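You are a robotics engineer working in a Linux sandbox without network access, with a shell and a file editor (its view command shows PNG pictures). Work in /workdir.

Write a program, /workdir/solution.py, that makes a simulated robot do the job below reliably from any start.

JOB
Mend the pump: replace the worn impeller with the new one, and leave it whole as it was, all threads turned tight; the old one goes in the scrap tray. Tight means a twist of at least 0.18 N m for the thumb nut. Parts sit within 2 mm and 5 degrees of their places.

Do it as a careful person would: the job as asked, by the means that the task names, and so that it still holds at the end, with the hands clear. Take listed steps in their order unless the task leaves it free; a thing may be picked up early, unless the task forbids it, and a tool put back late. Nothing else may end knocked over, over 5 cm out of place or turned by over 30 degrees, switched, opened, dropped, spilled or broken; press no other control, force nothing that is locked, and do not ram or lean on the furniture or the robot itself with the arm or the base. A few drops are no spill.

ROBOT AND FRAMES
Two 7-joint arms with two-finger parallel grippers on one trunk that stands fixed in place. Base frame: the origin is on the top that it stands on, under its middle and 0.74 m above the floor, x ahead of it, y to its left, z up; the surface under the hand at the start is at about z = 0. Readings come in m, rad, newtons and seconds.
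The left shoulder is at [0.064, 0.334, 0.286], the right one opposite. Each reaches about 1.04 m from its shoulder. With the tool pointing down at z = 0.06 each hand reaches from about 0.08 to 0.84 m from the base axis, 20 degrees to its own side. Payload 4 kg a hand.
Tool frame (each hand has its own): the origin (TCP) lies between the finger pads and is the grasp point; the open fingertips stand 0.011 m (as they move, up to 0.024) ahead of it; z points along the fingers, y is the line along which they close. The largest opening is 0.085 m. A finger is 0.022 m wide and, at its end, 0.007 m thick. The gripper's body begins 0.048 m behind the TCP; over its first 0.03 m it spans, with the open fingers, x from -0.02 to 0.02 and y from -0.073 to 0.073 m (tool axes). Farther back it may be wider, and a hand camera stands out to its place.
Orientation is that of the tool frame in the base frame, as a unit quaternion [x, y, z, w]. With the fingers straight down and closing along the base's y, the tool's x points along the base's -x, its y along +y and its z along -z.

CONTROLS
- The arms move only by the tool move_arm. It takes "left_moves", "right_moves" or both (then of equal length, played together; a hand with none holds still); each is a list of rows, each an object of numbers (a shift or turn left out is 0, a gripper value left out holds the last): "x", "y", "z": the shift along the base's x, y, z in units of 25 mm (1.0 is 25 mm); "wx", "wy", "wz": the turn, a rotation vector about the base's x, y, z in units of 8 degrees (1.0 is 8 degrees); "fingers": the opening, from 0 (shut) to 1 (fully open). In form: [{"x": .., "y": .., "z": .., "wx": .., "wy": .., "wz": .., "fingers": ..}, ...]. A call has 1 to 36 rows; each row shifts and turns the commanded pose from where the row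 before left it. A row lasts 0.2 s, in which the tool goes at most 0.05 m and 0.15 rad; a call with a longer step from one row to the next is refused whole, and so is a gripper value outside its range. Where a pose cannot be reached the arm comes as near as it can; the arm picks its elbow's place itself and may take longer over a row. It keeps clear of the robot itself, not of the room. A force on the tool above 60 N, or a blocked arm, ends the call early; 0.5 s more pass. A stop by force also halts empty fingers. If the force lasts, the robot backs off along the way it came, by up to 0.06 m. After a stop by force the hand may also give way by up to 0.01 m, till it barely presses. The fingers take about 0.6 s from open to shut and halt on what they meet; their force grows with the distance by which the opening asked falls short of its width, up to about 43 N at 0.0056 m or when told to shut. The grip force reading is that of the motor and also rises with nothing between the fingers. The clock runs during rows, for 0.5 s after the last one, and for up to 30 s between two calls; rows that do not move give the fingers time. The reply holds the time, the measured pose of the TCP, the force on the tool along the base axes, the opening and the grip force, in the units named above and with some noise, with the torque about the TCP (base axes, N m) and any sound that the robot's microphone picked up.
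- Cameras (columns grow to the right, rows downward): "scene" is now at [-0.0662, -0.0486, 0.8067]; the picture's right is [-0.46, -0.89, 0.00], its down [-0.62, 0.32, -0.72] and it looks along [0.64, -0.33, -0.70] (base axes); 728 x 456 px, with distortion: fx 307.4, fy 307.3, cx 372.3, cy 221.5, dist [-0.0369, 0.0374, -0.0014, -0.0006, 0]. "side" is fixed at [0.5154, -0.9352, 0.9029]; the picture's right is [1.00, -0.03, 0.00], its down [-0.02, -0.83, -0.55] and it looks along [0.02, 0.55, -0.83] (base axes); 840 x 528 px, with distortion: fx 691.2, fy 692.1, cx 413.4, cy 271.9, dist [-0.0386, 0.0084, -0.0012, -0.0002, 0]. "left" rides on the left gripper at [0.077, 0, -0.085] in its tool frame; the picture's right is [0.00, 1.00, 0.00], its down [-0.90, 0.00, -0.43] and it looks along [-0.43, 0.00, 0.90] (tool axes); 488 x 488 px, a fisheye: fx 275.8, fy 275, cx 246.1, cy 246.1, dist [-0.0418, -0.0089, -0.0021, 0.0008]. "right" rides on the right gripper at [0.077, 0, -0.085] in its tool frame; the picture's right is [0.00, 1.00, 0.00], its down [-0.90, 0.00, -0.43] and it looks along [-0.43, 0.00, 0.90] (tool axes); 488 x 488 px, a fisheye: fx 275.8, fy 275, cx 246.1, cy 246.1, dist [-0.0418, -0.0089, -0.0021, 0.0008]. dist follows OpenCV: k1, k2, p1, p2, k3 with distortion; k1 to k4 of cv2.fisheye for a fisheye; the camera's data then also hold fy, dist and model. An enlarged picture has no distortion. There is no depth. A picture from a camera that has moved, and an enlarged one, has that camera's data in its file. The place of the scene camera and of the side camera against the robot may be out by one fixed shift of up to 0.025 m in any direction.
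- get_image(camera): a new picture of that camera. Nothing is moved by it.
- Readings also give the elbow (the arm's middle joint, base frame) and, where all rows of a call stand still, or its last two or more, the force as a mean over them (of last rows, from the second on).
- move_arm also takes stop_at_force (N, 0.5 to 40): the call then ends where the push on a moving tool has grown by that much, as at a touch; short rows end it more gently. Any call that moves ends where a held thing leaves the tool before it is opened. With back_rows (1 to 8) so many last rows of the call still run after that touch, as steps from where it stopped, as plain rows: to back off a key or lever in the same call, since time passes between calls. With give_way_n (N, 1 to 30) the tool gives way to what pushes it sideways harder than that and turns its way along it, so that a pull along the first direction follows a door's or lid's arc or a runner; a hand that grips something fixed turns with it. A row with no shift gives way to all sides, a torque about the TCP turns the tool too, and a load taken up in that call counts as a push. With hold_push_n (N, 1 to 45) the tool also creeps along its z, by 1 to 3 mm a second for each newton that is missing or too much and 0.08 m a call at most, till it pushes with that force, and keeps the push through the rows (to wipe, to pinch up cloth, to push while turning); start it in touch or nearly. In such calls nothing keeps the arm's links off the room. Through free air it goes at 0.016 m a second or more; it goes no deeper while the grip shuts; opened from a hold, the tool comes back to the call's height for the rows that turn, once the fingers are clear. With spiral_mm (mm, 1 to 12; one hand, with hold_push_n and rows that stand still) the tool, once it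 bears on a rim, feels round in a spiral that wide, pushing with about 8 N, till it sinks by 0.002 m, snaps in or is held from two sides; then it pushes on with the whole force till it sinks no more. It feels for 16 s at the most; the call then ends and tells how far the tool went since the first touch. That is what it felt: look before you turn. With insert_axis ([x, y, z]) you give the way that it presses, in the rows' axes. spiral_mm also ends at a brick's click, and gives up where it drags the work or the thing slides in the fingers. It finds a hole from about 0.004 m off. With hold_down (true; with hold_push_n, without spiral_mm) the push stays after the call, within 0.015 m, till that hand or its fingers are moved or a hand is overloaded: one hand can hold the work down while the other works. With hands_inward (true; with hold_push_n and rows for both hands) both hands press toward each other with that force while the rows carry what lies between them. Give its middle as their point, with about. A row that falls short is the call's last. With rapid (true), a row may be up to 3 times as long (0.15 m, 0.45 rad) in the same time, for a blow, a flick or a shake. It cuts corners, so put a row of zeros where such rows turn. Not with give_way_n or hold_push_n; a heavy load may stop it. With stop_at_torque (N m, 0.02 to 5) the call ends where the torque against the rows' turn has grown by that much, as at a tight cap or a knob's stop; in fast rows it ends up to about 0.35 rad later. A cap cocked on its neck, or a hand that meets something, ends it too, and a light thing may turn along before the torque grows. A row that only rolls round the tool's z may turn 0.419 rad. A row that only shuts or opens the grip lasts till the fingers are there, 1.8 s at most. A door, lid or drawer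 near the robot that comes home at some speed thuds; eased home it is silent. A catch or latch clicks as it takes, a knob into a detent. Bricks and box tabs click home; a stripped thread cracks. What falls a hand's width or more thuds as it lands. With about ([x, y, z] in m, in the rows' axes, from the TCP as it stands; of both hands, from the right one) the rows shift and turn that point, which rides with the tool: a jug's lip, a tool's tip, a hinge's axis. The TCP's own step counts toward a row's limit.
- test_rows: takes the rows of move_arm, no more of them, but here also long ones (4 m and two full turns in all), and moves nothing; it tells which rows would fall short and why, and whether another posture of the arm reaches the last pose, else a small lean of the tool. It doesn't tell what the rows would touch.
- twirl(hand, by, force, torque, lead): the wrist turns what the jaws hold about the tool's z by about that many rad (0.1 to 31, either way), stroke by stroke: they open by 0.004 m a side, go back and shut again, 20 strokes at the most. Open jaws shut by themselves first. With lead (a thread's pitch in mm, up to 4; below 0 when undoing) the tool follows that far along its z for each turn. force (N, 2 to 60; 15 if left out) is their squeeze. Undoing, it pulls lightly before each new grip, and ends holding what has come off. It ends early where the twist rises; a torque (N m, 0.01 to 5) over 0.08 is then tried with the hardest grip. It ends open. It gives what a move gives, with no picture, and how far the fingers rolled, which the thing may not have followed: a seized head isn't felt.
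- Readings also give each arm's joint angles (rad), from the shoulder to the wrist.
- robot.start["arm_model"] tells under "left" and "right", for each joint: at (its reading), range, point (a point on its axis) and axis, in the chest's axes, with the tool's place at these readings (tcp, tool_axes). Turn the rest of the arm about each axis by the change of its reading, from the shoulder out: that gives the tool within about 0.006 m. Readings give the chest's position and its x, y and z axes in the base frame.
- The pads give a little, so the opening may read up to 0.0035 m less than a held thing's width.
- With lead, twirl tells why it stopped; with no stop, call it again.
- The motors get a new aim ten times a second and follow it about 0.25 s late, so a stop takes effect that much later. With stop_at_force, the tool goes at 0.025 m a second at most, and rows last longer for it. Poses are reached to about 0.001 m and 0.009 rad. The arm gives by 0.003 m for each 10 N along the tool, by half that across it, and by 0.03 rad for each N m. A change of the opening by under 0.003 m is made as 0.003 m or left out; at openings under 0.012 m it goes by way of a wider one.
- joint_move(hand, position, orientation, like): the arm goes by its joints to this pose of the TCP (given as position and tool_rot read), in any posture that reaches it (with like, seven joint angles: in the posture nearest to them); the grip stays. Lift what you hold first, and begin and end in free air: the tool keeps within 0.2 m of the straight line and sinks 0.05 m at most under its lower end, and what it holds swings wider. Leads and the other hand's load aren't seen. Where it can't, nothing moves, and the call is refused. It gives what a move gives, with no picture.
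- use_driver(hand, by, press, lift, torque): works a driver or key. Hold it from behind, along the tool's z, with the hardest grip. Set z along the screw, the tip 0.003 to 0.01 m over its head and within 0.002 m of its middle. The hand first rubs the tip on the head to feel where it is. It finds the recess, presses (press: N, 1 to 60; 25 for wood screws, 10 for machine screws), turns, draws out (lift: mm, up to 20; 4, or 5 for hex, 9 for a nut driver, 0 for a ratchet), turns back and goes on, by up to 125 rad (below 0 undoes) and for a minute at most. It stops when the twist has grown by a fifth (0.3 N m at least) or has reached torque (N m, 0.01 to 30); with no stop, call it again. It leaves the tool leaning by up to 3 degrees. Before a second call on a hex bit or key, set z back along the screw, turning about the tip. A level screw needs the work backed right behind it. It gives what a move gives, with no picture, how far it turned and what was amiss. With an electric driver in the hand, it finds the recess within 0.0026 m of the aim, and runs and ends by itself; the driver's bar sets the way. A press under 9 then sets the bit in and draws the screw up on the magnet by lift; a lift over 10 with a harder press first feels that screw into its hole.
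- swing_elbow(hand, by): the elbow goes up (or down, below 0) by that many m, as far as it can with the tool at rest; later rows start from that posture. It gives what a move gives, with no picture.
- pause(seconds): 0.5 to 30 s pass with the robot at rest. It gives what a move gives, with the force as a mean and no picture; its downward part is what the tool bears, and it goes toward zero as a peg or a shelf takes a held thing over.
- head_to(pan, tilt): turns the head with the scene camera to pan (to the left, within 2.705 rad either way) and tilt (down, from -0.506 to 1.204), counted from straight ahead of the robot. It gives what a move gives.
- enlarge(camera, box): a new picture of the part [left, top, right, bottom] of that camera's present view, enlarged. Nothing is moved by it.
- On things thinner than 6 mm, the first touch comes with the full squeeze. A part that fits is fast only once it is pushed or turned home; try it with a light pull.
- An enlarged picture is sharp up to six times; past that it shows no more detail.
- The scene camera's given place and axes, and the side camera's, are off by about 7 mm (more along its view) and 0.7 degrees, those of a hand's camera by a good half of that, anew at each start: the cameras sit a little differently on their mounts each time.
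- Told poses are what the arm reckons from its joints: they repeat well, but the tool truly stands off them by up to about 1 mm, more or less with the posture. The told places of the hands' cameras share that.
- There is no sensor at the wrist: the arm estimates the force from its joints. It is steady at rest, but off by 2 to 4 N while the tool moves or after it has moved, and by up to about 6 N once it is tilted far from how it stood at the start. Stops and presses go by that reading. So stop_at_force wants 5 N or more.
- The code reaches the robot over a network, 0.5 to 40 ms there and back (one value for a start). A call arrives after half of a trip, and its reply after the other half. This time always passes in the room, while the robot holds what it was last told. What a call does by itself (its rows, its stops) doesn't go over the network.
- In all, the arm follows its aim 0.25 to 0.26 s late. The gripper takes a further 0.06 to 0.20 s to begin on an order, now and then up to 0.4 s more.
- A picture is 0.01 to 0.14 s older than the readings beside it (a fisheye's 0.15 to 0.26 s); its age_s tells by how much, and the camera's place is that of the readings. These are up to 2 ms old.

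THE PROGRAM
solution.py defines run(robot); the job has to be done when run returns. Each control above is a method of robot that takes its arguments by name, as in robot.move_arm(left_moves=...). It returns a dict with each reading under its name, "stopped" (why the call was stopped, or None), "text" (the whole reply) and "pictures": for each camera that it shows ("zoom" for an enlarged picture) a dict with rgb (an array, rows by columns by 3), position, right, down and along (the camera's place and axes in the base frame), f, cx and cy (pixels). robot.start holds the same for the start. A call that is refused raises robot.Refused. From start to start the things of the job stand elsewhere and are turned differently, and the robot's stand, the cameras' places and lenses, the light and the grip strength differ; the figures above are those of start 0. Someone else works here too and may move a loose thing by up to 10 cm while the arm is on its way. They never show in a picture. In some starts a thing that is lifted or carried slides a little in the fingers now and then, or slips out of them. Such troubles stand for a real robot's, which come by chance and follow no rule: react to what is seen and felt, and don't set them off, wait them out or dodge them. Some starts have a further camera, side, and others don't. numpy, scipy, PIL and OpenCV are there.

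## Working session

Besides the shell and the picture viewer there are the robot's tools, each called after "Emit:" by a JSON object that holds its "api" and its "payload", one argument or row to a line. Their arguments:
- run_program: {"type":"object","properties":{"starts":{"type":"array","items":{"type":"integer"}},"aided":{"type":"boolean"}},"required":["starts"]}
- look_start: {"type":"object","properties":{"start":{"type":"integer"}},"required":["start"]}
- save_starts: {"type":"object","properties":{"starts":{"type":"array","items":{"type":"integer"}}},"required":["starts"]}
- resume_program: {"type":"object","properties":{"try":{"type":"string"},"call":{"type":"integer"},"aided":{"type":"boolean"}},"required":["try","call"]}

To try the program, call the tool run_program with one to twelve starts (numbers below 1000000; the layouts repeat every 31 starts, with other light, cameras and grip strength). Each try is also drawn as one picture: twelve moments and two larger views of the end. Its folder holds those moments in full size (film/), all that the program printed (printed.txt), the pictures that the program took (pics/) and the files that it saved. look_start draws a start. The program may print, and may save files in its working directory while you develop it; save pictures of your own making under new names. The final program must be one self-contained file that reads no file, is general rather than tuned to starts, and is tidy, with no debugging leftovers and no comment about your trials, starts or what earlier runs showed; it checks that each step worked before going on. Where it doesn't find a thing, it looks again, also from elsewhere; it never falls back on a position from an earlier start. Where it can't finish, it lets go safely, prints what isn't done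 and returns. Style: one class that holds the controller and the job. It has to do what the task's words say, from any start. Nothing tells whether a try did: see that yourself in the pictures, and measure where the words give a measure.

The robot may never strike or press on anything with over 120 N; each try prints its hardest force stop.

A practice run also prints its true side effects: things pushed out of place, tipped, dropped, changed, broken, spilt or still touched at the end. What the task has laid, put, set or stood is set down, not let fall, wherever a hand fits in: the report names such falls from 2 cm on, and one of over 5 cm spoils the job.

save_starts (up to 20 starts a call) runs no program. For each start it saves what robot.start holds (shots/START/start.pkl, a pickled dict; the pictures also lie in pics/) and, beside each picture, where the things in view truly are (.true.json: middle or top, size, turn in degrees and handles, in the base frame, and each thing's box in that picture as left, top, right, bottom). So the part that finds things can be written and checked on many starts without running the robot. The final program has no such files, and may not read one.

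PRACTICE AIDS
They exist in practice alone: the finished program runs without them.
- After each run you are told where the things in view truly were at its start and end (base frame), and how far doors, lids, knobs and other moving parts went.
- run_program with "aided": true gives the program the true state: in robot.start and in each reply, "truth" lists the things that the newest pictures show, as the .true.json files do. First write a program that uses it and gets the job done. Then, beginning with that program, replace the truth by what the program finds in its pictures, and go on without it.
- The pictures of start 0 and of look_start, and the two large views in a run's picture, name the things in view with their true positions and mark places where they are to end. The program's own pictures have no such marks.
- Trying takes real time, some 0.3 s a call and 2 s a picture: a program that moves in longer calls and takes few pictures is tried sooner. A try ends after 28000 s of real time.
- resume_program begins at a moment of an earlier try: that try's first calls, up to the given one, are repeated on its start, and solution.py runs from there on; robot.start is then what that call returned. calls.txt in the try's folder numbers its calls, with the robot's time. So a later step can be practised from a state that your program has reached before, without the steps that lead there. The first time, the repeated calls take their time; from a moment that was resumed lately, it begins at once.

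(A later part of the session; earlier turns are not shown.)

Emit:
{"api": "run_program", "payload": {
  "starts": [3,4,5,6,7,8,9,10,11,12,13,14]
}}

```text
start 3: the program ran to its end; ended at 875 s after 636 calls; force stops 0; side effects: none; picture: runs/023_start3/film.png
truly, at the start (base frame, m): pump gasket middle [0.523, -0.453, 0.074], turned -45.0 degrees; pump housing middle [0.534, -0.442, 0.107], turned -45.0 degrees; new impeller middle [0.398, -0.325, 0.013], turned -112.0 degrees; thumb nut middle [0.478, -0.427, 0.116], turned -45.0 degrees; thumb nut middle [0.549, -0.498, 0.116], turned -45.0 degrees; scrap tray top [0.63, -0.612, 0.004], turned -55.0 degrees; pump leaflet middle [0.656, -0.201, 0.133], turned -33.0 degrees
truly, at the end (base frame, m): pump gasket middle [0.523, -0.453, 0.074], turned -45.0 degrees; pump housing middle [0.534, -0.441, 0.107], turned -45.0 degrees; new impeller middle [0.523, -0.453, 0.093], turned -111.0 degrees; thumb nut middle [0.478, -0.427, 0.116], turned -66.0 degrees; thumb nut middle [0.549, -0.498, 0.116], turned 132.0 degrees; worn impeller middle [0.611, -0.599, 0.017], turned -45.0 degrees; scrap tray top [0.63, -0.612, 0.004], turned -55.0 degrees; pump leaflet middle [0.656, -0.201, 0.133], turned -33.0 degrees; scrap tray middle [0.63, -0.612, 0.013], turned -55.0 degrees
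 nut [[ 50.2 -12.6 108.9] tilt 0.1 yaw -2.4] 1.0 | [ 545.7 -498.   132.9] yaw 45 F [-0.4  0.2  0.2] Tz -0.06 w 36.5 j7 -1.318 el [ 0.39 -0.24  0.54] 
=== STEP 8 call 571
 811.4 #574 SHORT [2.39, 2.38, 0.43] [-0.0, 0.01, 0.0] | [ 473.7 -427.8  181.8] yaw -135 F [1.2 0.7 0.6] Tz -0.23 w 36.5 j7 0.304 el [ 0.21 -0.57  0.6 ] 
 815.6 #580 seat [[-50.3 -13.8 109. ] tilt 0.0 yaw -0.0] 0.74 | [ 477.7 -427.5  173.9] yaw -135 F [0.4 2.4 0.4] Tz -0.06 w 36.5 j7 0.3 el [ 0.22 -0.57  0.59] 
 819.2 #583 nut [[-49.8 -13.  109.2] tilt 0.1 yaw 7.9] 1.0 | [ 477.7 -427.7  134.4] yaw -135 F [1.5 0.3 0.7] Tz 0.08 w 36.5 j7 0.257 el [ 0.24 -0.58  0.58] 
 823.7 #592 firm [0.47, 0.25, 0.36, 0.09, 0.19, -0.14] | [ 477.4 -427.   134.3] yaw -179 F [0.4 2.6 0.2] Tz 0.36 w 25.6 j7 -0.251 el [ 0.23 -0.5   0.63] 
 831.9 #595 nut [[-49.8 -13.1 109.1] tilt 0.2 yaw -6.3] 0.99 | [ 478.3 -427.6  134.1] yaw -179 F [ 1.8  1.4 -0.2] Tz 0.05 w 36.5 j7 -0.265 el [ 0.23 -0.5   0.63] 
 831.9 #595 followed 14.22 0.05 | [ 478.3 -427.6  134.1] yaw -179 F [ 1.8  1.4 -0.2] Tz 0.05 w 36.5 j7 -0.265 el [ 0.23 -0.5   0.63] 
=== STEP 9 call 597
 840.1 #604 seat [[ 49.5 -13.6 109. ] tilt 0.0 yaw -0.0] 0.76 | [ 548.3 -498.9  174.2] yaw -135 F [-1.2  0.4  0.7] Tz -0.04 w 36.5 j7 0.41 el [ 0.26 -0.62  0.52] 
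 843.6 #607 nut [[ 50.2 -13.3 109.4] tilt 0.1 yaw -2.4] 0.97 | [ 548.8 -498.2  134.8] yaw -135 F [-0.3  0.9  0.4] Tz 0.23 w 36.5 j7 0.374 el [ 0.27 -0.63  0.5 ] 
 848.1 #616 firm [-0.01, -0.13, 0.37, 0.18, 0.31, 0.12] | [ 548.8 -497.9  134.5] yaw -159 F [1.5 0.3 0.2] Tz 0.51 w 25.6 j7 -0.01 el [ 0.26 -0.61  0.52] 
 856.1 #619 nut [[ 50.  -13.2 109.2] tilt 0.2 yaw 12.3] 1.0 | [ 548.8 -497.9  134.4] yaw -160 F [1.  1.1 0. ] Tz -0.05 w 36.5 j7 -0.028 el [ 0.27 -0.61  0.52] 
 856.1 #619 followed 15.25 0.23 | [ 548.8 -497.9  134.4] yaw -160 F [1.  1.1 0. ] Tz -0.05 w 36.5 j7 -0.028 el [ 0.27 -0.61  0.52] 
 859.0 #622 nut [[ 50.2 -13.2 109.2] tilt 0.1 yaw 12.2] 1.0 | [ 548.5 -498.2  134.6] yaw -135 F [ 1.2  0.1 -0.1] Tz -0.06 w 36.5 j7 0.375 el [ 0.27 -0.63  0.5 ] 
 863.3 #631 firm [0.1, -0.23, -0.23, 0.18, -0.24, 0.05] | [ 548.9 -497.7  134.4] yaw -175 F [0.4 0.  0.1] Tz 0.19 w 25.6 j7 -0.171 el [ 0.27 -0.58  0.56] 
 871.3 #634 nut [[ 50.1 -13.1 109.1] tilt 0.2 yaw 11.9] 0.99 | [ 548.9 -497.7  134.4] yaw -175 F [ 0.3  0.6 -0.1] Tz 0.01 w 36.5 j7 -0.176 el [ 0.27 -0.58  0.56] 
 871.3 #634 followed 0.35 0.06 | [ 548.9 -497.7  134.4] yaw -175 F [ 0.3  0.6 -0.1] Tz 0.01 w 36.5 j7 -0.176 el [ 0.27 -0.58  0.56] 
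DONE

start 4: the program ran to its end; ended at 876 s after 636 calls; force stops 0; side effects: none; picture: runs/023_start4/film.png
truly, at the start (base frame, m): pump gasket middle [0.558, -0.489, 0.074], turned -45.0 degrees; pump housing middle [0.569, -0.477, 0.107], turned -45.0 degrees; new impeller middle [0.501, -0.319, 0.013], turned 19.0 degrees; thumb nut middle [0.513, -0.462, 0.116], turned -45.0 degrees; thumb nut middle [0.584, -0.533, 0.116], turned -45.0 degrees; scrap tray top [0.658, -0.633, 0.004], turned -43.0 degrees; scrap tray middle [0.658, -0.633, 0.013], turned -43.0 degrees
truly, at the end (base frame, m): pump gasket middle [0.558, -0.489, 0.074], turned -45.0 degrees; pump housing middle [0.569, -0.477, 0.107], turned -45.0 degrees; new impeller middle [0.558, -0.489, 0.093], turned 18.0 degrees; thumb nut middle [0.513, -0.462, 0.116], turned 88.0 degrees; thumb nut middle [0.584, -0.533, 0.116], turned -20.0 degrees; worn impeller middle [0.636, -0.623, 0.017], turned -57.0 degrees; scrap tray top [0.658, -0.633, 0.004], turned -43.0 degrees; scrap tray middle [0.658, -0.633, 0.013], turned -43.0 degrees; pump leaflet middle [0.759, -0.26, 0.133], turned -37.0 degrees
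force on the tool changed by as much as was asked; the commanded pose now lies on the row's line, as far along as the tool got
 807.1 #571 nut [[ 49.9 -12.6 109.2] tilt 0.2 yaw -2.9] 1.0 | [ 580.3 -537.4  133.1] yaw 45 F [ 2.3 -0.5 -2.4] Tz 0.01 w 36.5 j7 -1.309 el [ 0.42 -0.27  0.49] 
=== STEP 8 call 573
 817.0 #580 seat [[-50.  -14.1 109. ] tilt 0.0 yaw -0.1] 0.77 | [ 511.1 -464.7  173.9] yaw -135 F [ 1.  -0.4 -0.6] Tz 0.0 w 36.5 j7 0.447 el [ 0.23 -0.57  0.59] 
 820.3 #583 nut [[-49.4 -13.1 109. ] tilt 0.0 yaw 9.3] 0.99 | [ 511.2 -464.5  133.8] yaw -135 F [ 0.7 -0.5 -0.7] Tz 0.07 w 36.5 j7 0.408 el [ 0.25 -0.57  0.57] 
 824.9 #592 firm [0.31, 0.09, 0.15, 0.24, 0.31, -0.06] | [ 511.2 -462.6  134. ] yaw -177 F [ 0.7  2.  -1.5] Tz 0.49 w 25.9 j7 -0.089 el [ 0.25 -0.51  0.62] 
 832.9 #595 nut [[-49.8 -13.3 109.1] tilt 0.1 yaw -2.2] 0.99 | [ 511.4 -464.7  134.1] yaw -178 F [ 2.4 -0.6 -2.7] Tz 0.02 w 36.5 j7 -0.101 el [ 0.25 -0.5   0.62] 
 832.9 #595 followed 11.51 0.08 | [ 511.4 -464.7  134.1] yaw -178 F [ 2.4 -0.6 -2.7] Tz 0.02 w 36.5 j7 -0.101 el [ 0.25 -0.5   0.62] 
=== STEP 9 call 597
 841.0 #604 seat [[ 50.  -13.9 109. ] tilt 0.0 yaw -0.1] 0.78 | [ 582.4 -535.1  174. ] yaw -135 F [ 1.9 -1.3 -1. ] Tz 0.08 w 36.5 j7 0.564 el [ 0.28 -0.61  0.52] 
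 844.5 #607 nut [[ 50.4 -13.3 108.9] tilt 0.1 yaw -2.9] 1.0 | [ 582.  -535.5  134.5] yaw -135 F [ 1.3 -0.8 -1. ] Tz 0.05 w 36.5 j7 0.536 el [ 0.28 -0.61  0.5 ] 
 849.0 #616 firm [0.64, 0.28, 0.43, 0.14, 0.05, 0.51] | [ 581.5 -534.2  134.3] yaw -159 F [ 0.6  1.9 -1.4] Tz 0.72 w 25.6 j7 0.147 el [ 0.28 -0.6   0.51] 
 857.1 #619 nut [[ 50.2 -13.3 109. ] tilt 0.1 yaw 10.6] 1.0 | [ 582.2 -535.3  134.2] yaw -160 F [ 2.   0.3 -2.9] Tz 0.11 w 36.5 j7 0.131 el [ 0.28 -0.61  0.51] 
 857.1 #619 followed 16.54 -0.05 | [ 582.2 -535.3  134.2] yaw -160 F [ 2.   0.3 -2.9] Tz 0.11 w 36.5 j7 0.131 el [ 0.28 -0.61  0.51] 
 859.9 #622 nut [[ 50.2 -13.  109. ] tilt 0.0 yaw 10.7] 0.98 | [ 581.6 -535.8  133.9] yaw -135 F [ 3.  -0.9 -1.2] Tz 0.02 w 36.5 j7 0.529 el [ 0.28 -0.62  0.5 ] 
 864.3 #631 firm [0.22, -0.1, -0.01, -0.25, -0.4, -0.02] | [ 581.8 -533.6  133.9] yaw -176 F [-0.6  2.5  0. ] Tz 0.23 w 25.6 j7 -0.04 el [ 0.29 -0.57  0.54] 
 872.8 #634 nut [[ 50.  -13.1 108.8] tilt 0.1 yaw 9.8] 1.0 | [ 581.8 -533.6  133.8] yaw -177 F [ 1.5 -1.1 -1.5] Tz -0.01 w 36.5 j7 -0.052 el [ 0.29 -0.57  0.55] 
 872.8 #634 followed 0.84 -0.16 | [ 581.8 -533.6  133.8] yaw -177 F [ 1.5 -1.1 -1.5] Tz -0.01 w 36.5 j7 -0.052 el [ 0.29 -0.57  0.55] 
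DONE

start 5: the program ran to its end; ended at 840 s after 601 calls; force stops 0; side effects: none; picture: runs/023_start5/film.png
truly, at the start (base frame, m): pump gasket middle [0.558, -0.418, 0.074], turned -45.0 degrees; pump housing middle [0.569, -0.406, 0.107], turned -45.0 degrees; new impeller middle [0.426, -0.441, 0.013], turned -117.0 degrees; thumb nut middle [0.513, -0.392, 0.116], turned -45.0 degrees; thumb nut middle [0.584, -0.462, 0.116], turned -45.0 degrees; scrap tray top [0.67, -0.534, 0.004], turned 73.0 degrees; scrap tray middle [0.67, -0.534, 0.013], turned 73.0 degrees; pump leaflet middle [0.772, -0.328, 0.133], turned -48.0 degrees
truly, at the end (base frame, m): pump gasket middle [0.558, -0.418, 0.074], turned -45.0 degrees; pump housing middle [0.569, -0.406, 0.107], turned -45.0 degrees; new impeller middle [0.558, -0.418, 0.093], turned -118.0 degrees; thumb nut middle [0.513, -0.392, 0.116], turned -65.0 degrees; thumb nut middle [0.584, -0.462, 0.116], turned 157.0 degrees; worn impeller middle [0.667, -0.511, 0.017], turned -46.0 degrees; scrap tray top [0.67, -0.534, 0.004], turned 73.0 degrees; scrap tray middle [0.67, -0.534, 0.013], turned 73.0 degrees; pump leaflet middle [0.772, -0.328, 0.133], turned -48.0 degrees
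469 held second nut [-0.4, -0.85, 24.87] -> [-0.89, -0.6, 25.41] [-0.22, 0.17] 0.98 | [ 583.8 -463.3  160. ] yaw -135 F [-0.5  0.4  1.9] Tz -0.11 w 25.5 j7 0.295 el [ 0.31 -0.61  0.47] 
 663.4 #471    . | [ 584.4 -462.2  139.9] yaw -135 F [1.3 1.6 0.9] Tz 0.04 w 25.5 j7 0.276 el [ 0.31 -0.62  0.47] stopped in row 8 (right hand): the force on the tool changed by as much as was asked; the commanded pose now lies on the row's line, as far along as the tool got
 663.4 #471 touch -0.55 | [ 584.4 -462.2  139.9] yaw -135 F [1.3 1.6 0.9] Tz 0.04 w 25.5 j7 0.276 el [ 0.31 -0.62  0.47] stopped in row 8 (right hand): the force on the tool changed by as much as was asked; the commanded pose now lies on the row's line, as far along as the tool got
 785.3 #551 nut [[ 49.7 -13.  109. ] tilt 0.0 yaw -14.1] 1.0 | [ 582.6 -462.8  132.8] yaw 45 F [0.  1.9 0.7] Tz -0.04 w 36.1 j7 -1.574 el [ 0.37 -0.26  0.56] 
=== STEP 8 call 553
 795.0 #560 seat [[-50.5 -14.1 109. ] tilt 0.0 yaw -0.3] 0.61 | [ 512.2 -392.3  174. ] yaw -135 F [-0.9  2.4  1.4] Tz -0.1 w 36.1 j7 0.072 el [ 0.28 -0.6   0.52] 
 798.6 #563 nut [[-50.2 -13.8 108.9] tilt 0.1 yaw 4.7] 1.0 | [ 512.3 -392.2  134.2] yaw -135 F [-1.   2.   1.1] Tz -0.06 w 36.1 j7 0.03 el [ 0.29 -0.61  0.5 ] 
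 803.0 #572 firm [0.03, 0.13, -0.14, -0.11, 0.18, -0.02] | [ 512.6 -391.6  134.4] yaw 178 F [-1.1  0.1  0.9] Tz 0.24 w 26.0 j7 -0.702 el [ 0.28 -0.58  0.54] 
 810.9 #575 nut [[-50.3 -13.4 108.8] tilt 0.2 yaw -5.5] 0.96 | [ 512.3 -392.6  134.1] yaw 177 F [-2.2  1.3  1. ] Tz -0.09 w 35.6 j7 -0.716 el [ 0.28 -0.58  0.54] 
 810.9 #575 followed 10.12 -0.25 | [ 512.3 -392.6  134.1] yaw 177 F [-2.2  1.3  1. ] Tz -0.09 w 35.6 j7 -0.716 el [ 0.28 -0.58  0.54] 
=== STEP 9 call 577
 819.0 #584 seat [[ 49.7 -14.1 109. ] tilt 0.0 yaw 0.1] 0.67 | [ 583.2 -463.7  174. ] yaw -135 F [-0.7  0.8  2.8] Tz -0.11 w 35.6 j7 0.272 el [ 0.31 -0.62  0.46] 
 822.5 #587 nut [[ 50.  -13.6 108.9] tilt 0.1 yaw -14.1] 0.98 | [ 582.9 -463.5  134.2] yaw -135 F [-0.9  1.3  1.5] Tz -0.09 w 35.6 j7 0.243 el [ 0.32 -0.63  0.44] 
 827.7 #596 firm [0.15, 0.28, 0.03, 0.23, -0.1, 0.0] | [ 582.9 -462.9  133.4] yaw -171 F [-2.4  2.3 -1.2] Tz 0.34 w 26.0 j7 -0.307 el [ 0.31 -0.61  0.48] 
 836.5 #599 nut [[ 49.7 -13.6 109. ] tilt 0.1 yaw 7.0] 1.0 | [ 582.8 -463.   134.7] yaw -172 F [0.  1.2 0.4] Tz -0.26 w 36.4 j7 -0.318 el [ 0.31 -0.61  0.48] 
 836.5 #599 followed 8.93 0.03 | [ 582.8 -463.   134.7] yaw -172 F [0.  1.2 0.4] Tz -0.26 w 36.4 j7 -0.318 el [ 0.31 -0.61  0.48] 
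DONE

start 6: the program ran to its end; ended at 858 s after 627 calls; force stops 0; side effects: none; picture: runs/023_start6/film.png
truly, at the start (base frame, m): pump gasket middle [0.558, -0.418, 0.074], turned -45.0 degrees; pump housing middle [0.569, -0.406, 0.107], turned -45.0 degrees; new impeller middle [0.651, -0.296, 0.013], turned 25.0 degrees; thumb nut middle [0.513, -0.392, 0.116], turned -45.0 degrees; thumb nut middle [0.584, -0.462, 0.116], turned -45.0 degrees; scrap tray top [0.706, -0.51, 0.004], turned -42.0 degrees; scrap tray middle [0.706, -0.51, 0.013], turned -42.0 degrees
truly, at the end (base frame, m): pump gasket middle [0.558, -0.418, 0.074], turned -45.0 degrees; pump housing middle [0.57, -0.406, 0.107], turned -45.0 degrees; new impeller middle [0.558, -0.418, 0.093], turned 26.0 degrees; thumb nut middle [0.513, -0.392, 0.116], turned -65.0 degrees; thumb nut middle [0.584, -0.462, 0.116], turned 105.0 degrees; worn impeller middle [0.687, -0.498, 0.017], turned -46.0 degrees; scrap tray top [0.706, -0.51, 0.004], turned -42.0 degrees; scrap tray middle [0.706, -0.51, 0.013], turned -42.0 degrees; pump leaflet middle [0.769, -0.194, 0.133], turned -41.0 degrees
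 [ 0.3  -0.55  0.56] stopped in row 9 (right hand): the force on the tool changed by as much as was asked; the commanded pose now lies on the row's line, as far along as the tool got
 788.9 #561 nut [[ 49.9 -12.8 109.2] tilt 0.0 yaw 0.6] 1.0 | [ 582.5 -463.2  132.3] yaw 45 F [0.3 1.2 0.9] Tz 0.11 w 36.5 j7 -1.354 el [ 0.41 -0.2   0.48] 
=== STEP 8 call 563
 798.5 #570 seat [[-49.7 -13.8 109. ] tilt 0.0 yaw 0.0] 0.78 | [ 511.2 -392.8  173.5] yaw -135 F [0.4 0.5 1. ] Tz 0.11 w 36.5 j7 0.351 el [ 0.25 -0.52  0.61] 
 802.0 #573 nut [[-50.1 -13.3 109.2] tilt 0.1 yaw 4.5] 0.99 | [ 511.6 -392.6  134. ] yaw -135 F [0.8 1.1 0.1] Tz 0.16 w 36.5 j7 0.309 el [ 0.27 -0.52  0.6 ] 
 806.6 #582 firm [0.22, 0.53, 0.2, 0.32, 0.11, 0.35] | [ 511.6 -392.1  133.7] yaw 178 F [ 1.8  2.2 -0.4] Tz 0.54 w 26.1 j7 -0.367 el [ 0.27 -0.48  0.62] 
 814.6 #585 nut [[-50.1 -13.4 109. ] tilt 0.1 yaw -5.1] 0.95 | [ 512.  -392.6  133.7] yaw 177 F [0.4 1.4 0.5] Tz 0.03 w 35.7 j7 -0.377 el [ 0.27 -0.48  0.62] 
 814.6 #585 followed 9.68 -0.0 | [ 512.  -392.6  133.7] yaw 177 F [0.4 1.4 0.5] Tz 0.03 w 35.7 j7 -0.377 el [ 0.27 -0.48  0.62] 
=== STEP 9 call 587
 822.5 #594 seat [[ 49.9 -13.9 109. ] tilt 0.0 yaw -0.1] 0.78 | [ 582.  -463.8  173.6] yaw -135 F [1.1 0.1 2.1] Tz 0.09 w 35.7 j7 0.368 el [ 0.3  -0.59  0.51] 
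 826.1 #597 nut [[ 50.2 -13.1 109.1] tilt 0.0 yaw 0.6] 0.98 | [ 581.7 -463.4  134.2] yaw -135 F [1.3 0.9 1. ] Tz -0.02 w 35.7 j7 0.34 el [ 0.3 -0.6  0.5] 
 830.7 #606 firm [0.75, 0.74, 0.27, 0.51, 0.21, 0.45] | [ 581.7 -462.8  134.3] yaw 174 F [-0.1  3.8  1.5] Tz 0.76 w 25.5 j7 -0.319 el [ 0.3  -0.53  0.57] 
 838.6 #609 nut [[ 49.9 -13.3 109.1] tilt 0.1 yaw 15.4] 0.99 | [ 581.8 -463.6  134. ] yaw 173 F [ 0.7 -0.2 -0.2] Tz 0.1 w 36.5 j7 -0.335 el [ 0.3  -0.53  0.57] 
 838.6 #609 followed 15.16 0.08 | [ 581.8 -463.6  134. ] yaw 173 F [ 0.7 -0.2 -0.2] Tz 0.1 w 36.5 j7 -0.335 el [ 0.3  -0.53  0.57] 
 842.0 #613 nut [[ 50.1 -13.  109.1] tilt 0.0 yaw 15.4] 0.97 | [ 582.4 -463.6  133.7] yaw -135 F [-0.6  0.2  1. ] Tz 0.06 w 36.5 j7 0.255 el [ 0.31 -0.62  0.45] 
 846.3 #622 firm [0.14, 0.19, 0.13, 0.08, 0.29, 0.08] | [ 581.7 -463.3  134. ] yaw -172 F [0.5 2.5 0.8] Tz 0.29 w 25.5 j7 -0.284 el [ 0.3 -0.6  0.5] 
 854.2 #625 nut [[ 49.9 -13.4 109. ] tilt 0.1 yaw -14.9] 1.0 | [ 581.6 -463.4  133.9] yaw -172 F [0.8 0.5 0.6] Tz 0.08 w 36.5 j7 -0.29 el [ 0.3 -0.6  0.5] 
 854.2 #625 followed 0.33 -0.0 | [ 581.6 -463.4  133.9] yaw -172 F [0.8 0.5 0.6] Tz 0.08 w 36.5 j7 -0.29 el [ 0.3 -0.6  0.5] 
DONE

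start 7: the program ran to its end; ended at 899 s after 609 calls; force stops 0; side effects: none; picture: runs/023_start7/film.png
truly, at the start (base frame, m): pump gasket middle [0.558, -0.418, 0.074], turned -45.0 degrees; pump housing middle [0.569, -0.406, 0.107], turned -45.0 degrees; new impeller middle [0.459, -0.293, 0.013], turned 173.0 degrees; thumb nut middle [0.513, -0.392, 0.116], turned -45.0 degrees; thumb nut middle [0.584, -0.462, 0.116], turned -45.0 degrees; scrap tray top [0.65, -0.611, 0.004], turned -67.0 degrees; pump leaflet middle [0.667, -0.204, 0.133], turned -44.0 degrees
truly, at the end (base frame, m): pump gasket middle [0.558, -0.418, 0.074], turned -45.0 degrees; pump housing middle [0.57, -0.407, 0.107], turned -45.0 degrees; new impeller middle [0.558, -0.418, 0.093], turned 174.0 degrees; thumb nut middle [0.513, -0.392, 0.116], turned 103.0 degrees; thumb nut middle [0.584, -0.462, 0.116], turned -179.0 degrees; worn impeller middle [0.632, -0.597, 0.017], turned -46.0 degrees; scrap tray top [0.65, -0.611, 0.004], turned -67.0 degrees; scrap tray middle [0.65, -0.611, 0.013], turned -67.0 degrees; pump leaflet middle [0.667, -0.204, 0.133], turned -44.0 degrees
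held second nut [-1.16, 0.42, 24.31] -> [-0.79, 0.33, 24.73] [0.68, 0.21] 1.0 | [ 583.3 -462.7  159. ] yaw -135 F [0.2 0.4 0.3] Tz 0.02 w 25.3 j7 0.265 el [ 0.31 -0.62  0.46] 
 707.0 #480    . | [ 584.4 -461.9  139.5] yaw -135 F [ 2.5  1.9 -0.7] Tz 0.2 w 25.3 j7 0.248 el [ 0.31 -0.63  0.44] stopped in row 7 (right hand): the force on the tool changed by as much as was asked; the commanded pose now lies on the row's line, as far along as the tool got
 707.0 #480 touch -0.29 | [ 584.4 -461.9  139.5] yaw -135 F [ 2.5  1.9 -0.7] Tz 0.2 w 25.3 j7 0.248 el [ 0.31 -0.63  0.44] stopped in row 7 (right hand): the force on the tool changed by as much as was asked; the commanded pose now lies on the row's line, as far along as the tool got
 843.7 #560 nut [[ 49.9 -13.  109. ] tilt 0.1 yaw 8.4] 1.0 | [ 580.7 -465.8  132.8] yaw 45 F [ 0.1  0.1 -0.1] Tz -0.13 w 35.7 j7 -2.452 el [ 0.3  -0.5   0.58] 
=== STEP 8 call 562
 854.2 #569 seat [[-49.2 -13.7 109. ] tilt 0.0 yaw -0.2] 0.74 | [ 512.5 -393.6  174.4] yaw -135 F [-1.   0.8  0.5] Tz -0.07 w 35.7 j7 0.016 el [ 0.29 -0.62  0.49] 
 857.8 #572 nut [[-50.  -13.  109.3] tilt 0.1 yaw -6.2] 0.99 | [ 513.2 -393.9  134.5] yaw -135 F [-0.5  0.1  0.1] Tz -0.03 w 35.7 j7 -0.017 el [ 0.3  -0.62  0.48] 
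 862.3 #581 firm [0.07, -0.06, -0.05, 0.03, 0.14, -0.05] | [ 512.4 -391.8  134.1] yaw -163 F [-3.   2.1  0.7] Tz 0.34 w 26.0 j7 -0.457 el [ 0.29 -0.61  0.5 ] 
 870.4 #584 nut [[-49.9 -13.3 109. ] tilt 0.0 yaw 13.1] 1.0 | [ 513.1 -394.3  135.4] yaw -164 F [ 0.1  0.3 -0.8] Tz -0.04 w 35.7 j7 -0.469 el [ 0.29 -0.61  0.5 ] 
 870.4 #584 followed 10.71 -0.02 | [ 513.1 -394.3  135.4] yaw -164 F [ 0.1  0.3 -0.8] Tz -0.04 w 35.7 j7 -0.469 el [ 0.29 -0.61  0.5 ] 
=== STEP 9 call 586
 878.5 #592 seat [[ 51.  -14.4 109. ] tilt 0.0 yaw -0.0] 0.68 | [ 583.5 -463.3  175.5] yaw -135 F [-0.1  0.9 -0.2] Tz -0.18 w 35.7 j7 0.29 el [ 0.31 -0.62  0.47] 
 882.1 #595 nut [[ 50.  -13.2 109.1] tilt 0.1 yaw 8.4] 1.0 | [ 584.9 -465.   135.4] yaw -135 F [0.5 0.4 1. ] Tz 0.06 w 35.7 j7 0.265 el [ 0.31 -0.63  0.45] 
 886.8 #604 firm [-0.04, 0.2, 0.05, 0.16, 0.03, 0.07] | [ 584.  -462.5  136.1] yaw -178 F [-1.9  2.6 -0.3] Tz 0.27 w 26.0 j7 -0.358 el [ 0.3  -0.59  0.51] 
 894.9 #607 nut [[ 49.9 -13.4 109.4] tilt 0.1 yaw 0.9] 1.0 | [ 584.9 -464.4  136. ] yaw -179 F [-0.1 -0.2  1.3] Tz 0.02 w 35.7 j7 -0.379 el [ 0.3  -0.59  0.52] 
 894.9 #607 followed 7.55 0.35 | [ 584.9 -464.4  136. ] yaw -179 F [-0.1 -0.2  1.3] Tz 0.02 w 35.7 j7 -0.379 el [ 0.3  -0.59  0.52] 
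DONE

start 8: the program ran to its end; ended at 827 s after 600 calls; force stops 0; side effects: none; picture: runs/023_start8/film.png
truly, at the start (base frame, m): pump gasket middle [0.558, -0.418, 0.074], turned -45.0 degrees; pump housing middle [0.569, -0.406, 0.107], turned -45.0 degrees; new impeller middle [0.536, -0.585, 0.013], turned -92.0 degrees; thumb nut middle [0.513, -0.392, 0.116], turned -45.0 degrees; thumb nut middle [0.584, -0.462, 0.116], turned -45.0 degrees; scrap tray top [0.74, -0.573, 0.004], turned -21.0 degrees; pump leaflet middle [0.767, -0.252, 0.133], turned -61.0 degrees
truly, at the end (base frame, m): pump gasket middle [0.557, -0.418, 0.074], turned -45.0 degrees; pump housing middle [0.569, -0.407, 0.107], turned -45.0 degrees; new impeller middle [0.558, -0.418, 0.093], turned -90.0 degrees; thumb nut middle [0.513, -0.392, 0.116], turned 98.0 degrees; thumb nut middle [0.584, -0.462, 0.116], turned -34.0 degrees; worn impeller middle [0.72, -0.56, 0.017], turned -45.0 degrees; scrap tray top [0.74, -0.573, 0.004], turned -21.0 degrees; scrap tray middle [0.74, -0.573, 0.013], turned -21.0 degrees; pump leaflet middle [0.767, -0.252, 0.133], turned -61.0 degrees
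eld second nut [-0.98, -0.26, 24.35] -> [-0.82, -0.41, 24.86] [0.16, 0.33] 1.0 | [ 583.7 -462.9  159.2] yaw -135 F [-1.4  0.2  0.9] Tz 0.16 w 26.0 j7 0.449 el [ 0.3  -0.57  0.54] 
 651.3 #470    . | [ 584.2 -462.2  140.9] yaw -135 F [2.9 0.6 1.7] Tz 0.08 w 26.0 j7 0.429 el [ 0.3  -0.57  0.54] stopped in row 7 (right hand): the force on the tool changed by as much as was asked; the commanded pose now lies on the row's line, as far along as the tool got
 651.3 #470 touch 0.99 | [ 584.2 -462.2  140.9] yaw -135 F [2.9 0.6 1.7] Tz 0.08 w 26.0 j7 0.429 el [ 0.3  -0.57  0.54] stopped in row 7 (right hand): the force on the tool changed by as much as was asked; the commanded pose now lies on the row's line, as far along as the tool got
 773.3 #550 nut [[ 49.9 -12.7 108.6] tilt 0.1 yaw 7.7] 0.99 | [ 582.8 -463.5  133.5] yaw 45 F [-0.2  0.6  1.6] Tz 0.03 w 35.6 j7 -1.405 el [ 0.4  -0.22  0.51] 
=== STEP 8 call 552
 783.2 #559 seat [[-49.9 -14.5 109. ] tilt 0.0 yaw -0.1] 0.63 | [ 511.8 -392.7  174.5] yaw -135 F [-0.7  0.9  1. ] Tz -0.08 w 35.6 j7 0.262 el [ 0.26 -0.54  0.59] 
 786.8 #562 nut [[-49.5 -13.5 108.7] tilt 0.2 yaw 13.8] 0.99 | [ 512.1 -393.   134.7] yaw -135 F [-1.2  0.   2. ] Tz 0.12 w 35.6 j7 0.223 el [ 0.27 -0.55  0.57] 
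 791.3 #571 firm [0.12, -0.1, -0.14, -0.24, 0.01, -0.13] | [ 511.8 -392.3  135.2] yaw -173 F [-0.5  0.1  0.8] Tz 0.4 w 26.0 j7 -0.227 el [ 0.27 -0.49  0.62] 
 799.4 #574 nut [[-50.1 -13.5 109. ] tilt 0.1 yaw 8.0] 1.0 | [ 512.1 -392.5  135.3] yaw -174 F [-0.8 -0.4  1.2] Tz -0.07 w 35.6 j7 -0.236 el [ 0.27 -0.49  0.62] 
 799.4 #574 followed 5.77 -0.02 | [ 512.1 -392.5  135.3] yaw -174 F [-0.8 -0.4  1.2] Tz -0.07 w 35.6 j7 -0.236 el [ 0.27 -0.49  0.62] 
=== STEP 9 call 576
 807.3 #583 seat [[ 50.  -14.3 109. ] tilt 0.0 yaw -0.0] 0.62 | [ 583.4 -463.   174.9] yaw -135 F [-0.4 -0.5  2.1] Tz 0.13 w 35.6 j7 0.396 el [ 0.3  -0.58  0.52] 
 810.9 #586 nut [[ 50.1 -13.7 108.7] tilt 0.2 yaw 7.7] 1.0 | [ 583.6 -462.9  135.5] yaw -135 F [-0.6 -1.   0.9] Tz -0.01 w 35.6 j7 0.368 el [ 0.31 -0.59  0.51] 
 815.2 #595 firm [0.58, 0.13, 0.38, 0.14, 0.04, 0.34] | [ 583.6 -462.8  135.4] yaw -179 F [-1.1 -0.3  0.8] Tz 0.6 w 26.0 j7 -0.215 el [ 0.3  -0.53  0.56] 
 823.3 #598 nut [[ 49.7 -13.5 108.6] tilt 0.0 yaw -3.6] 1.0 | [ 583.5 -462.8  135.4] yaw -180 F [-1.2  0.3  0.6] Tz 0.14 w 35.6 j7 -0.223 el [ 0.3  -0.53  0.56] 
 823.3 #598 followed 11.26 -0.36 | [ 583.5 -462.8  135.4] yaw -180 F [-1.2  0.3  0.6] Tz 0.14 w 35.6 j7 -0.223 el [ 0.3  -0.53  0.56] 
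DONE

start 9: the program ran to its end; ended at 868 s after 622 calls; force stops 0; side effects: none; picture: runs/023_start9/film.png
truly, at the start (base frame, m): pump gasket middle [0.523, -0.453, 0.074], turned -45.0 degrees; pump housing middle [0.534, -0.442, 0.107], turned -45.0 degrees; new impeller middle [0.426, -0.345, 0.013], turned 101.0 degrees; thumb nut middle [0.478, -0.427, 0.116], turned -45.0 degrees; thumb nut middle [0.549, -0.498, 0.116], turned -45.0 degrees; scrap tray top [0.693, -0.58, 0.004], turned -62.0 degrees
truly, at the end (base frame, m): pump gasket middle [0.523, -0.453, 0.074], turned -45.0 degrees; pump housing middle [0.534, -0.442, 0.107], turned -45.0 degrees; new impeller middle [0.523, -0.453, 0.093], turned 100.0 degrees; thumb nut middle [0.478, -0.427, 0.116], turned 93.0 degrees; thumb nut middle [0.549, -0.498, 0.116], turned 93.0 degrees; worn impeller middle [0.678, -0.565, 0.017], turned -45.0 degrees; scrap tray top [0.693, -0.58, 0.004], turned -62.0 degrees; scrap tray middle [0.693, -0.58, 0.013], turned -62.0 degrees; pump leaflet middle [0.751, -0.244, 0.133], turned -50.0 degrees
0.372 el [ 0.26 -0.62  0.51] 
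 677.7 #490 held second nut [-0.86, -0.04, 25.01] -> [-0.53, 0.38, 25.17] [0.22, -0.22] 0.97 | [ 548.3 -497.2  160.4] yaw -135 F [0.7 0.1 1.3] Tz 0.07 w 25.5 j7 0.372 el [ 0.26 -0.62  0.51] 
 681.2 #492    . | [ 548.7 -497.7  140. ] yaw -135 F [0.7 1.  2.8] Tz 0.17 w 25.5 j7 0.36 el [ 0.27 -0.63  0.5 ] stopped in row 9 (right hand): the force on the tool changed by as much as was asked; the commanded pose now lies on the row's line, as far along as the tool got
 681.2 #492 touch -0.23 | [ 548.7 -497.7  140. ] yaw -135 F [0.7 1.  2.8] Tz 0.17 w 25.5 j7 0.36 el [ 0.27 -0.63  0.5 ] stopped in row 9 (right hand): the force on the tool changed by as much as was asked; the commanded pose now lies on the row's line, as far along as the tool got
 810.8 #572 nut [[ 49.8 -13.2 108.7] tilt 0.1 yaw 8.2] 1.0 | [ 547.5 -498.9  132.6] yaw 45 F [1.7 1.  0.1] Tz 0.15 w 35.7 j7 -1.414 el [ 0.37 -0.27  0.56] 
=== STEP 8 call 574
 821.4 #581 seat [[-50.  -13.6 109. ] tilt 0.0 yaw -0.1] 0.74 | [ 477.2 -428.5  174. ] yaw -135 F [0.1 0.7 1. ] Tz 0.13 w 35.7 j7 0.197 el [ 0.23 -0.6   0.56] 
 825.0 #584 nut [[-49.9 -13.1 108.8] tilt 0.0 yaw 9.5] 0.99 | [ 477.4 -428.2  134.7] yaw -135 F [-0.1  0.1  2.2] Tz 0.24 w 35.7 j7 0.147 el [ 0.24 -0.61  0.54] 
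 830.8 #593 firm [0.37, 0.18, 0.47, 0.34, 0.23, 0.14] | [ 476.8 -427.2  132.8] yaw -177 F [ 1.1 -0.4 -2. ] Tz 0.41 w 25.8 j7 -0.354 el [ 0.23 -0.54  0.61] 
 839.6 #596 nut [[-49.8 -13.2 109.1] tilt 0.1 yaw 2.7] 1.0 | [ 476.9 -427.2  134. ] yaw -177 F [0.6 0.  0.7] Tz 0.1 w 36.4 j7 -0.354 el [ 0.23 -0.54  0.61] 
 839.6 #596 followed 6.88 0.11 | [ 476.9 -427.2  134. ] yaw -177 F [0.6 0.  0.7] Tz 0.1 w 36.4 j7 -0.354 el [ 0.23 -0.54  0.61] 
=== STEP 9 call 598
 847.8 #605 seat [[ 50.  -13.8 109. ] tilt 0.0 yaw 0.1] 0.73 | [ 547.1 -498.4  173.7] yaw -135 F [1.  0.7 1.3] Tz 0.09 w 36.4 j7 0.34 el [ 0.27 -0.64  0.48] 
 851.4 #608 nut [[ 50.  -13.3 108.8] tilt 0.1 yaw 8.2] 1.0 | [ 547.4 -498.6  134.2] yaw -135 F [1.1 0.6 1.8] Tz 0.13 w 36.4 j7 0.307 el [ 0.27 -0.65  0.46] 
 855.8 #617 firm [0.5, 0.05, 0.28, 0.17, 0.28, 0.05] | [ 547.2 -498.2  134. ] yaw -178 F [-1.6  2.5  1.4] Tz 0.51 w 25.8 j7 -0.304 el [ 0.26 -0.6   0.53] 
 864.1 #620 nut [[ 50.2 -13.5 109.1] tilt 0.0 yaw 3.3] 1.0 | [ 547.3 -498.9  133.9] yaw -179 F [0.6 1.  1. ] Tz 0.15 w 35.7 j7 -0.316 el [ 0.26 -0.6   0.54] 
 864.1 #620 followed 4.87 0.13 | [ 547.3 -498.9  133.9] yaw -179 F [0.6 1.  1. ] Tz 0.15 w 35.7 j7 -0.316 el [ 0.26 -0.6   0.54] 
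DONE

start 10: the program ran to its end; ended at 903 s after 633 calls; force stops 0; side effects: pump nut0 is still touched; picture: runs/023_start10/film.png
truly, at the start (base frame, m): pump gasket middle [0.558, -0.489, 0.074], turned -45.0 degrees; pump housing middle [0.569, -0.477, 0.107], turned -45.0 degrees; new impeller middle [0.316, -0.423, 0.013], turned -43.0 degrees; thumb nut middle [0.513, -0.462, 0.116], turned -45.0 degrees; thumb nut middle [0.584, -0.533, 0.116], turned -45.0 degrees; scrap tray top [0.651, -0.652, 0.004], turned -70.0 degrees; scrap tray middle [0.651, -0.652, 0.013], turned -70.0 degrees
truly, at the end (base frame, m): pump gasket middle [0.558, -0.489, 0.074], turned -45.0 degrees; pump housing middle [0.569, -0.477, 0.107], turned -45.0 degrees; new impeller middle [0.558, -0.489, 0.093], turned -43.0 degrees; thumb nut middle [0.49, -0.268, 0.143], turned 104.0 degrees; thumb nut middle [0.503, -0.617, 0.007], turned -169.0 degrees; worn impeller middle [0.638, -0.636, 0.017], turned -52.0 degrees; scrap tray top [0.652, -0.652, 0.004], turned -70.0 degrees; pump leaflet middle [0.736, -0.23, 0.133], turned -49.0 degrees; scrap tray middle [0.652, -0.652, 0.013], turned -70.0 degrees
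aw -135 F [ 2.7 -1.5  1.8] Tz 0.44 w 36.8 j7 -0.096 el [ 0.42 -0.3   0.5 ] 
 860.9 #604 grasp first nut 0 42.387596 | [ 480.7 -277.9   70.9] yaw -135 F [ 2.7 -1.5  1.8] Tz 0.44 w 36.8 j7 -0.096 el [ 0.42 -0.3   0.5 ] 
 872.4 #611 sight first nut [[-207.2  125.8   14.5] tilt 179.9 yaw -156.1] 0.98 [0.98] | [ 500.6 -251.7  164.5] yaw 45 F [ 2.4 -1.9  2.8] Tz 0.02 w 39.7 j7 1.429 el [ 0.26 -0.07  0.55] 
 872.4 #611 leaning grasp -3.65 0.03 0.0 | [ 500.6 -251.7  164.5] yaw 45 F [ 2.4 -1.9  2.8] Tz 0.02 w 39.7 j7 1.429 el [ 0.26 -0.07  0.55] 
 882.4 #618 grip first nut | [ 501.  -251.9   24.4] yaw -103 F [ 2.  -1.5  1.6] Tz 0.05 w 25.6 j7 -0.873 el [ 0.31 -0.    0.36] 
 890.5 #624 held first nut [-0.36, 0.54, 9.95] -> [0.31, -0.12, 10.41] [-0.02, -0.37] 0.91 | [ 480.6 -276.9   54.6] yaw -135 F [ 3.8 -2.8  2.4] Tz 0.7 w 25.6 j7 -0.08 el [ 0.44 -0.29  0.47] 
 895.5 #626    . | [ 497.8 -260.8   39.5] yaw -135 F [ 0.8 -2.3 -1. ] Tz -0.49 w 25.6 j7 -2.044 el [ 0.34 -0.02  0.37] stopped in row 5 (right hand): the force on the tool changed by as much as was asked; the commanded pose now lies on the row's line, as far along as the tool got
 895.5 #626 touch 12.02 | [ 497.8 -260.8   39.5] yaw -135 F [ 0.8 -2.3 -1. ] Tz -0.49 w 25.6 j7 -2.044 el [ 0.34 -0.02  0.37] stopped in row 5 (right hand): the force on the tool changed by as much as was asked; the commanded pose now lies on the row's line, as far along as the tool got
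 899.0 #628 SHORT [-16.31, 0.38, -23.21] [-0.0, 0.01, 0.0] | [ 497.2 -260.9  156.2] yaw -135 F [ 1.3 -1.9  0.4] Tz -0.3 w 25.6 j7 -1.747 el [ 0.34 -0.02  0.33] 
 900.7 #630 SHORT [-15.83, 0.61, -22.69] [-0.0, 0.01, 0.0] | [ 497.  -260.8  156.9] yaw -135 F [ 2.1 -1.4  0.2] Tz -0.43 w 25.6 j7 -1.747 el [ 0.34 -0.02  0.33] 
 902.5 #632 SHORT [-15.84, 0.68, -22.81] [-0.0, 0.01, 0.0] | [ 496.9 -260.8  156.8] yaw -135 F [ 2.1 -1.5  0.2] Tz -0.42 w 25.6 j7 -1.747 el [ 0.34 -0.02  0.33] 
Not done: the arm does not get where it has to go
  File "solution.py", line 1069, in park
    self.travel(shifted(self.holding_at(spot, yaw), UP * 0.03))
    ~~~~~~~~~~~^^^^^^^^^^^^^^^^^^^^^^^^^^^^^^^^^^^^^^^^^^^^^^^^
  File "solution.py", line 731, in travel
    self.arrive(self.leaning(shifted(pose, UP * max(0, height - pose[2, 3]))))
    ~~~~~~~~~~~^^^^^^^^^^^^^^^^^^^^^^^^^^^^^^^^^^^^^^^^^^^^^^^^^^^^^^^^^^^^^^^
  File "solution.py", line 708, in arrive
    raise RuntimeError("the arm does not get where it has to go")
RuntimeError: the arm does not get where it has to go

start 11: the program ran to its end; ended at 845 s after 609 calls; force stops 0; side effects: none; picture: runs/023_start11/film.png
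truly, at the start (base frame, m): pump gasket middle [0.523, -0.453, 0.074], turned -45.0 degrees; pump housing middle [0.534, -0.442, 0.107], turned -45.0 degrees; new impeller middle [0.381, -0.293, 0.013], turned 89.0 degrees; thumb nut middle [0.478, -0.427, 0.116], turned -45.0 degrees; thumb nut middle [0.549, -0.498, 0.116], turned -45.0 degrees; scrap tray top [0.662, -0.626, 0.004], turned -39.0 degrees; pump leaflet middle [0.68, -0.246, 0.133], turned -50.0 degrees
truly, at the end (base frame, m): pump gasket middle [0.523, -0.453, 0.074], turned -45.0 degrees; pump housing middle [0.534, -0.442, 0.107], turned -45.0 degrees; new impeller middle [0.523, -0.453, 0.093], turned 89.0 degrees; thumb nut middle [0.478, -0.427, 0.116], turned -67.0 degrees; thumb nut middle [0.549, -0.498, 0.116], turned -169.0 degrees; worn impeller middle [0.64, -0.616, 0.017], turned -45.0 degrees; scrap tray top [0.662, -0.627, 0.004], turned -39.0 degrees; scrap tray middle [0.662, -0.627, 0.013], turned -39.0 degrees; pump leaflet middle [0.68, -0.246, 0.133], turned -50.0 degrees
second nut [-1.6, 0.08, 24.63] -> [-1.3, 0.06, 24.78] [0.27, -0.62] 1.0 | [ 547.8 -497.4  160.4] yaw -135 F [ 0.4 -0.7 -1.2] Tz -0.21 w 25.9 j7 0.365 el [ 0.26 -0.63  0.49] 
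 662.8 #479    . | [ 549.3 -496.3  139.9] yaw -135 F [2.3 0.4 1.6] Tz -0.04 w 25.9 j7 0.353 el [ 0.27 -0.64  0.49] stopped in row 8 (right hand): the force on the tool changed by as much as was asked; the commanded pose now lies on the row's line, as far along as the tool got
 662.8 #479 touch 0.07 | [ 549.3 -496.3  139.9] yaw -135 F [2.3 0.4 1.6] Tz -0.04 w 25.9 j7 0.353 el [ 0.27 -0.64  0.49] stopped in row 8 (right hand): the force on the tool changed by as much as was asked; the commanded pose now lies on the row's line, as far along as the tool got
 788.9 #559 nut [[ 49.6 -12.8 109.2] tilt 0.1 yaw 13.0] 1.0 | [ 544.2 -501.2  133.2] yaw 45 F [-0.4 -0.3  0.1] Tz -0.09 w 35.6 j7 -1.363 el [ 0.38 -0.26  0.55] 
=== STEP 8 call 561
 800.1 #568 seat [[-50.5 -13.9 109. ] tilt 0.0 yaw -0.1] 0.74 | [ 475.2 -428.1  174.4] yaw -135 F [ 0.3 -0.4  1.5] Tz 0.08 w 35.6 j7 0.239 el [ 0.22 -0.59  0.58] 
 803.6 #571 nut [[-50.3 -13.  109.1] tilt 0.2 yaw 2.4] 0.99 | [ 474.7 -428.2  134.4] yaw -135 F [ 0.3 -1.   1. ] Tz -0.1 w 35.6 j7 0.195 el [ 0.24 -0.59  0.56] 
 808.4 #580 firm [0.29, 0.24, -0.02, -0.19, 0.18, -0.05] | [ 474.  -426.3  134. ] yaw 176 F [-1.3  4.4 -0.7] Tz 0.26 w 25.9 j7 -0.426 el [ 0.23 -0.53  0.62] 
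 816.9 #583 nut [[-50.5 -12.9 109.1] tilt 0.1 yaw -7.6] 0.94 | [ 474.  -426.3  133.9] yaw 176 F [ 0.9 -0.7 -1.2] Tz -0.04 w 35.6 j7 -0.433 el [ 0.23 -0.53  0.62] 
 816.9 #583 followed 9.94 0.1 | [ 474.  -426.3  133.9] yaw 176 F [ 0.9 -0.7 -1.2] Tz -0.04 w 35.6 j7 -0.433 el [ 0.23 -0.53  0.62] 
=== STEP 9 call 585
 825.2 #592 seat [[ 49.4 -14.  109. ] tilt 0.0 yaw -0.1] 0.78 | [ 545.5 -499.1  174.3] yaw -135 F [-0.4 -0.6  0.1] Tz -0.06 w 35.6 j7 0.499 el [ 0.25 -0.59  0.55] 
 828.7 #595 nut [[ 49.8 -13.  109.6] tilt 0.2 yaw 13.2] 0.93 | [ 545.8 -499.4  134.8] yaw -135 F [ 0.1 -1.   1.1] Tz 0.06 w 35.6 j7 0.469 el [ 0.26 -0.6   0.54] 
 833.1 #604 firm [0.14, 0.03, -0.27, -0.03, -0.15, -0.21] | [ 545.4 -497.5  134.6] yaw -173 F [-2.2  3.8  1.2] Tz 0.24 w 25.9 j7 -0.023 el [ 0.27 -0.54  0.58] 
 841.4 #607 nut [[ 49.6 -12.8 109.4] tilt 0.1 yaw 10.5] 1.0 | [ 545.4 -497.4  134.5] yaw -174 F [-0.4 -0.2  0. ] Tz -0.08 w 35.6 j7 -0.035 el [ 0.27 -0.54  0.58] 
 841.4 #607 followed 2.67 0.41 | [ 545.4 -497.4  134.5] yaw -174 F [-0.4 -0.2  0. ] Tz -0.08 w 35.6 j7 -0.035 el [ 0.27 -0.54  0.58] 
DONE

start 12: the program ran to its end; ended at 844 s after 597 calls; force stops 0; side effects: none; picture: runs/023_start12/film.png
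truly, at the start (base frame, m): pump gasket middle [0.558, -0.418, 0.074], turned -45.0 degrees; pump housing middle [0.569, -0.406, 0.107], turned -45.0 degrees; new impeller middle [0.533, -0.564, 0.013], turned -157.0 degrees; thumb nut middle [0.513, -0.392, 0.116], turned -45.0 degrees; thumb nut middle [0.584, -0.462, 0.116], turned -45.0 degrees; scrap tray top [0.687, -0.546, 0.004], turned -53.0 degrees; pump leaflet middle [0.746, -0.247, 0.133], turned -55.0 degrees
truly, at the end (base frame, m): pump gasket middle [0.558, -0.418, 0.074], turned -45.0 degrees; pump housing middle [0.569, -0.407, 0.107], turned -45.0 degrees; new impeller middle [0.558, -0.418, 0.093], turned -157.0 degrees; thumb nut middle [0.513, -0.392, 0.116], turned -62.0 degrees; thumb nut middle [0.584, -0.462, 0.116], turned -16.0 degrees; worn impeller middle [0.668, -0.533, 0.017], turned -45.0 degrees; scrap tray top [0.687, -0.546, 0.004], turned -53.0 degrees; scrap tray middle [0.687, -0.546, 0.013], turned -53.0 degrees; pump leaflet middle [0.746, -0.247, 0.133], turned -55.0 degrees
second nut [-2.93, 0.03, 25.06] -> [-2.56, 0.16, 25.14] [-0.12, -0.3] 1.0 | [ 586.4 -462.4  159.1] yaw -135 F [-0.1  0.3  1.5] Tz -0.05 w 25.9 j7 0.499 el [ 0.3  -0.55  0.55] 
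 649.4 #467    . | [ 586.8 -461.7  140.5] yaw -135 F [1.8 0.4 1.2] Tz 0.0 w 25.9 j7 0.489 el [ 0.3  -0.56  0.55] stopped in row 8 (right hand): the force on the tool changed by as much as was asked; the commanded pose now lies on the row's line, as far along as the tool got
 649.4 #467 touch 0.32 | [ 586.8 -461.7  140.5] yaw -135 F [1.8 0.4 1.2] Tz 0.0 w 25.9 j7 0.489 el [ 0.3  -0.56  0.55] stopped in row 8 (right hand): the force on the tool changed by as much as was asked; the commanded pose now lies on the row's line, as far along as the tool got
 787.6 #547 nut [[ 48.8 -13.7 108.1] tilt 0.1 yaw 20.0] 0.99 | [ 583.4 -465.1  132.7] yaw 45 F [-0.2  0.7  1.9] Tz -0.08 w 36.0 j7 -1.374 el [ 0.41 -0.21  0.49] 
=== STEP 8 call 549
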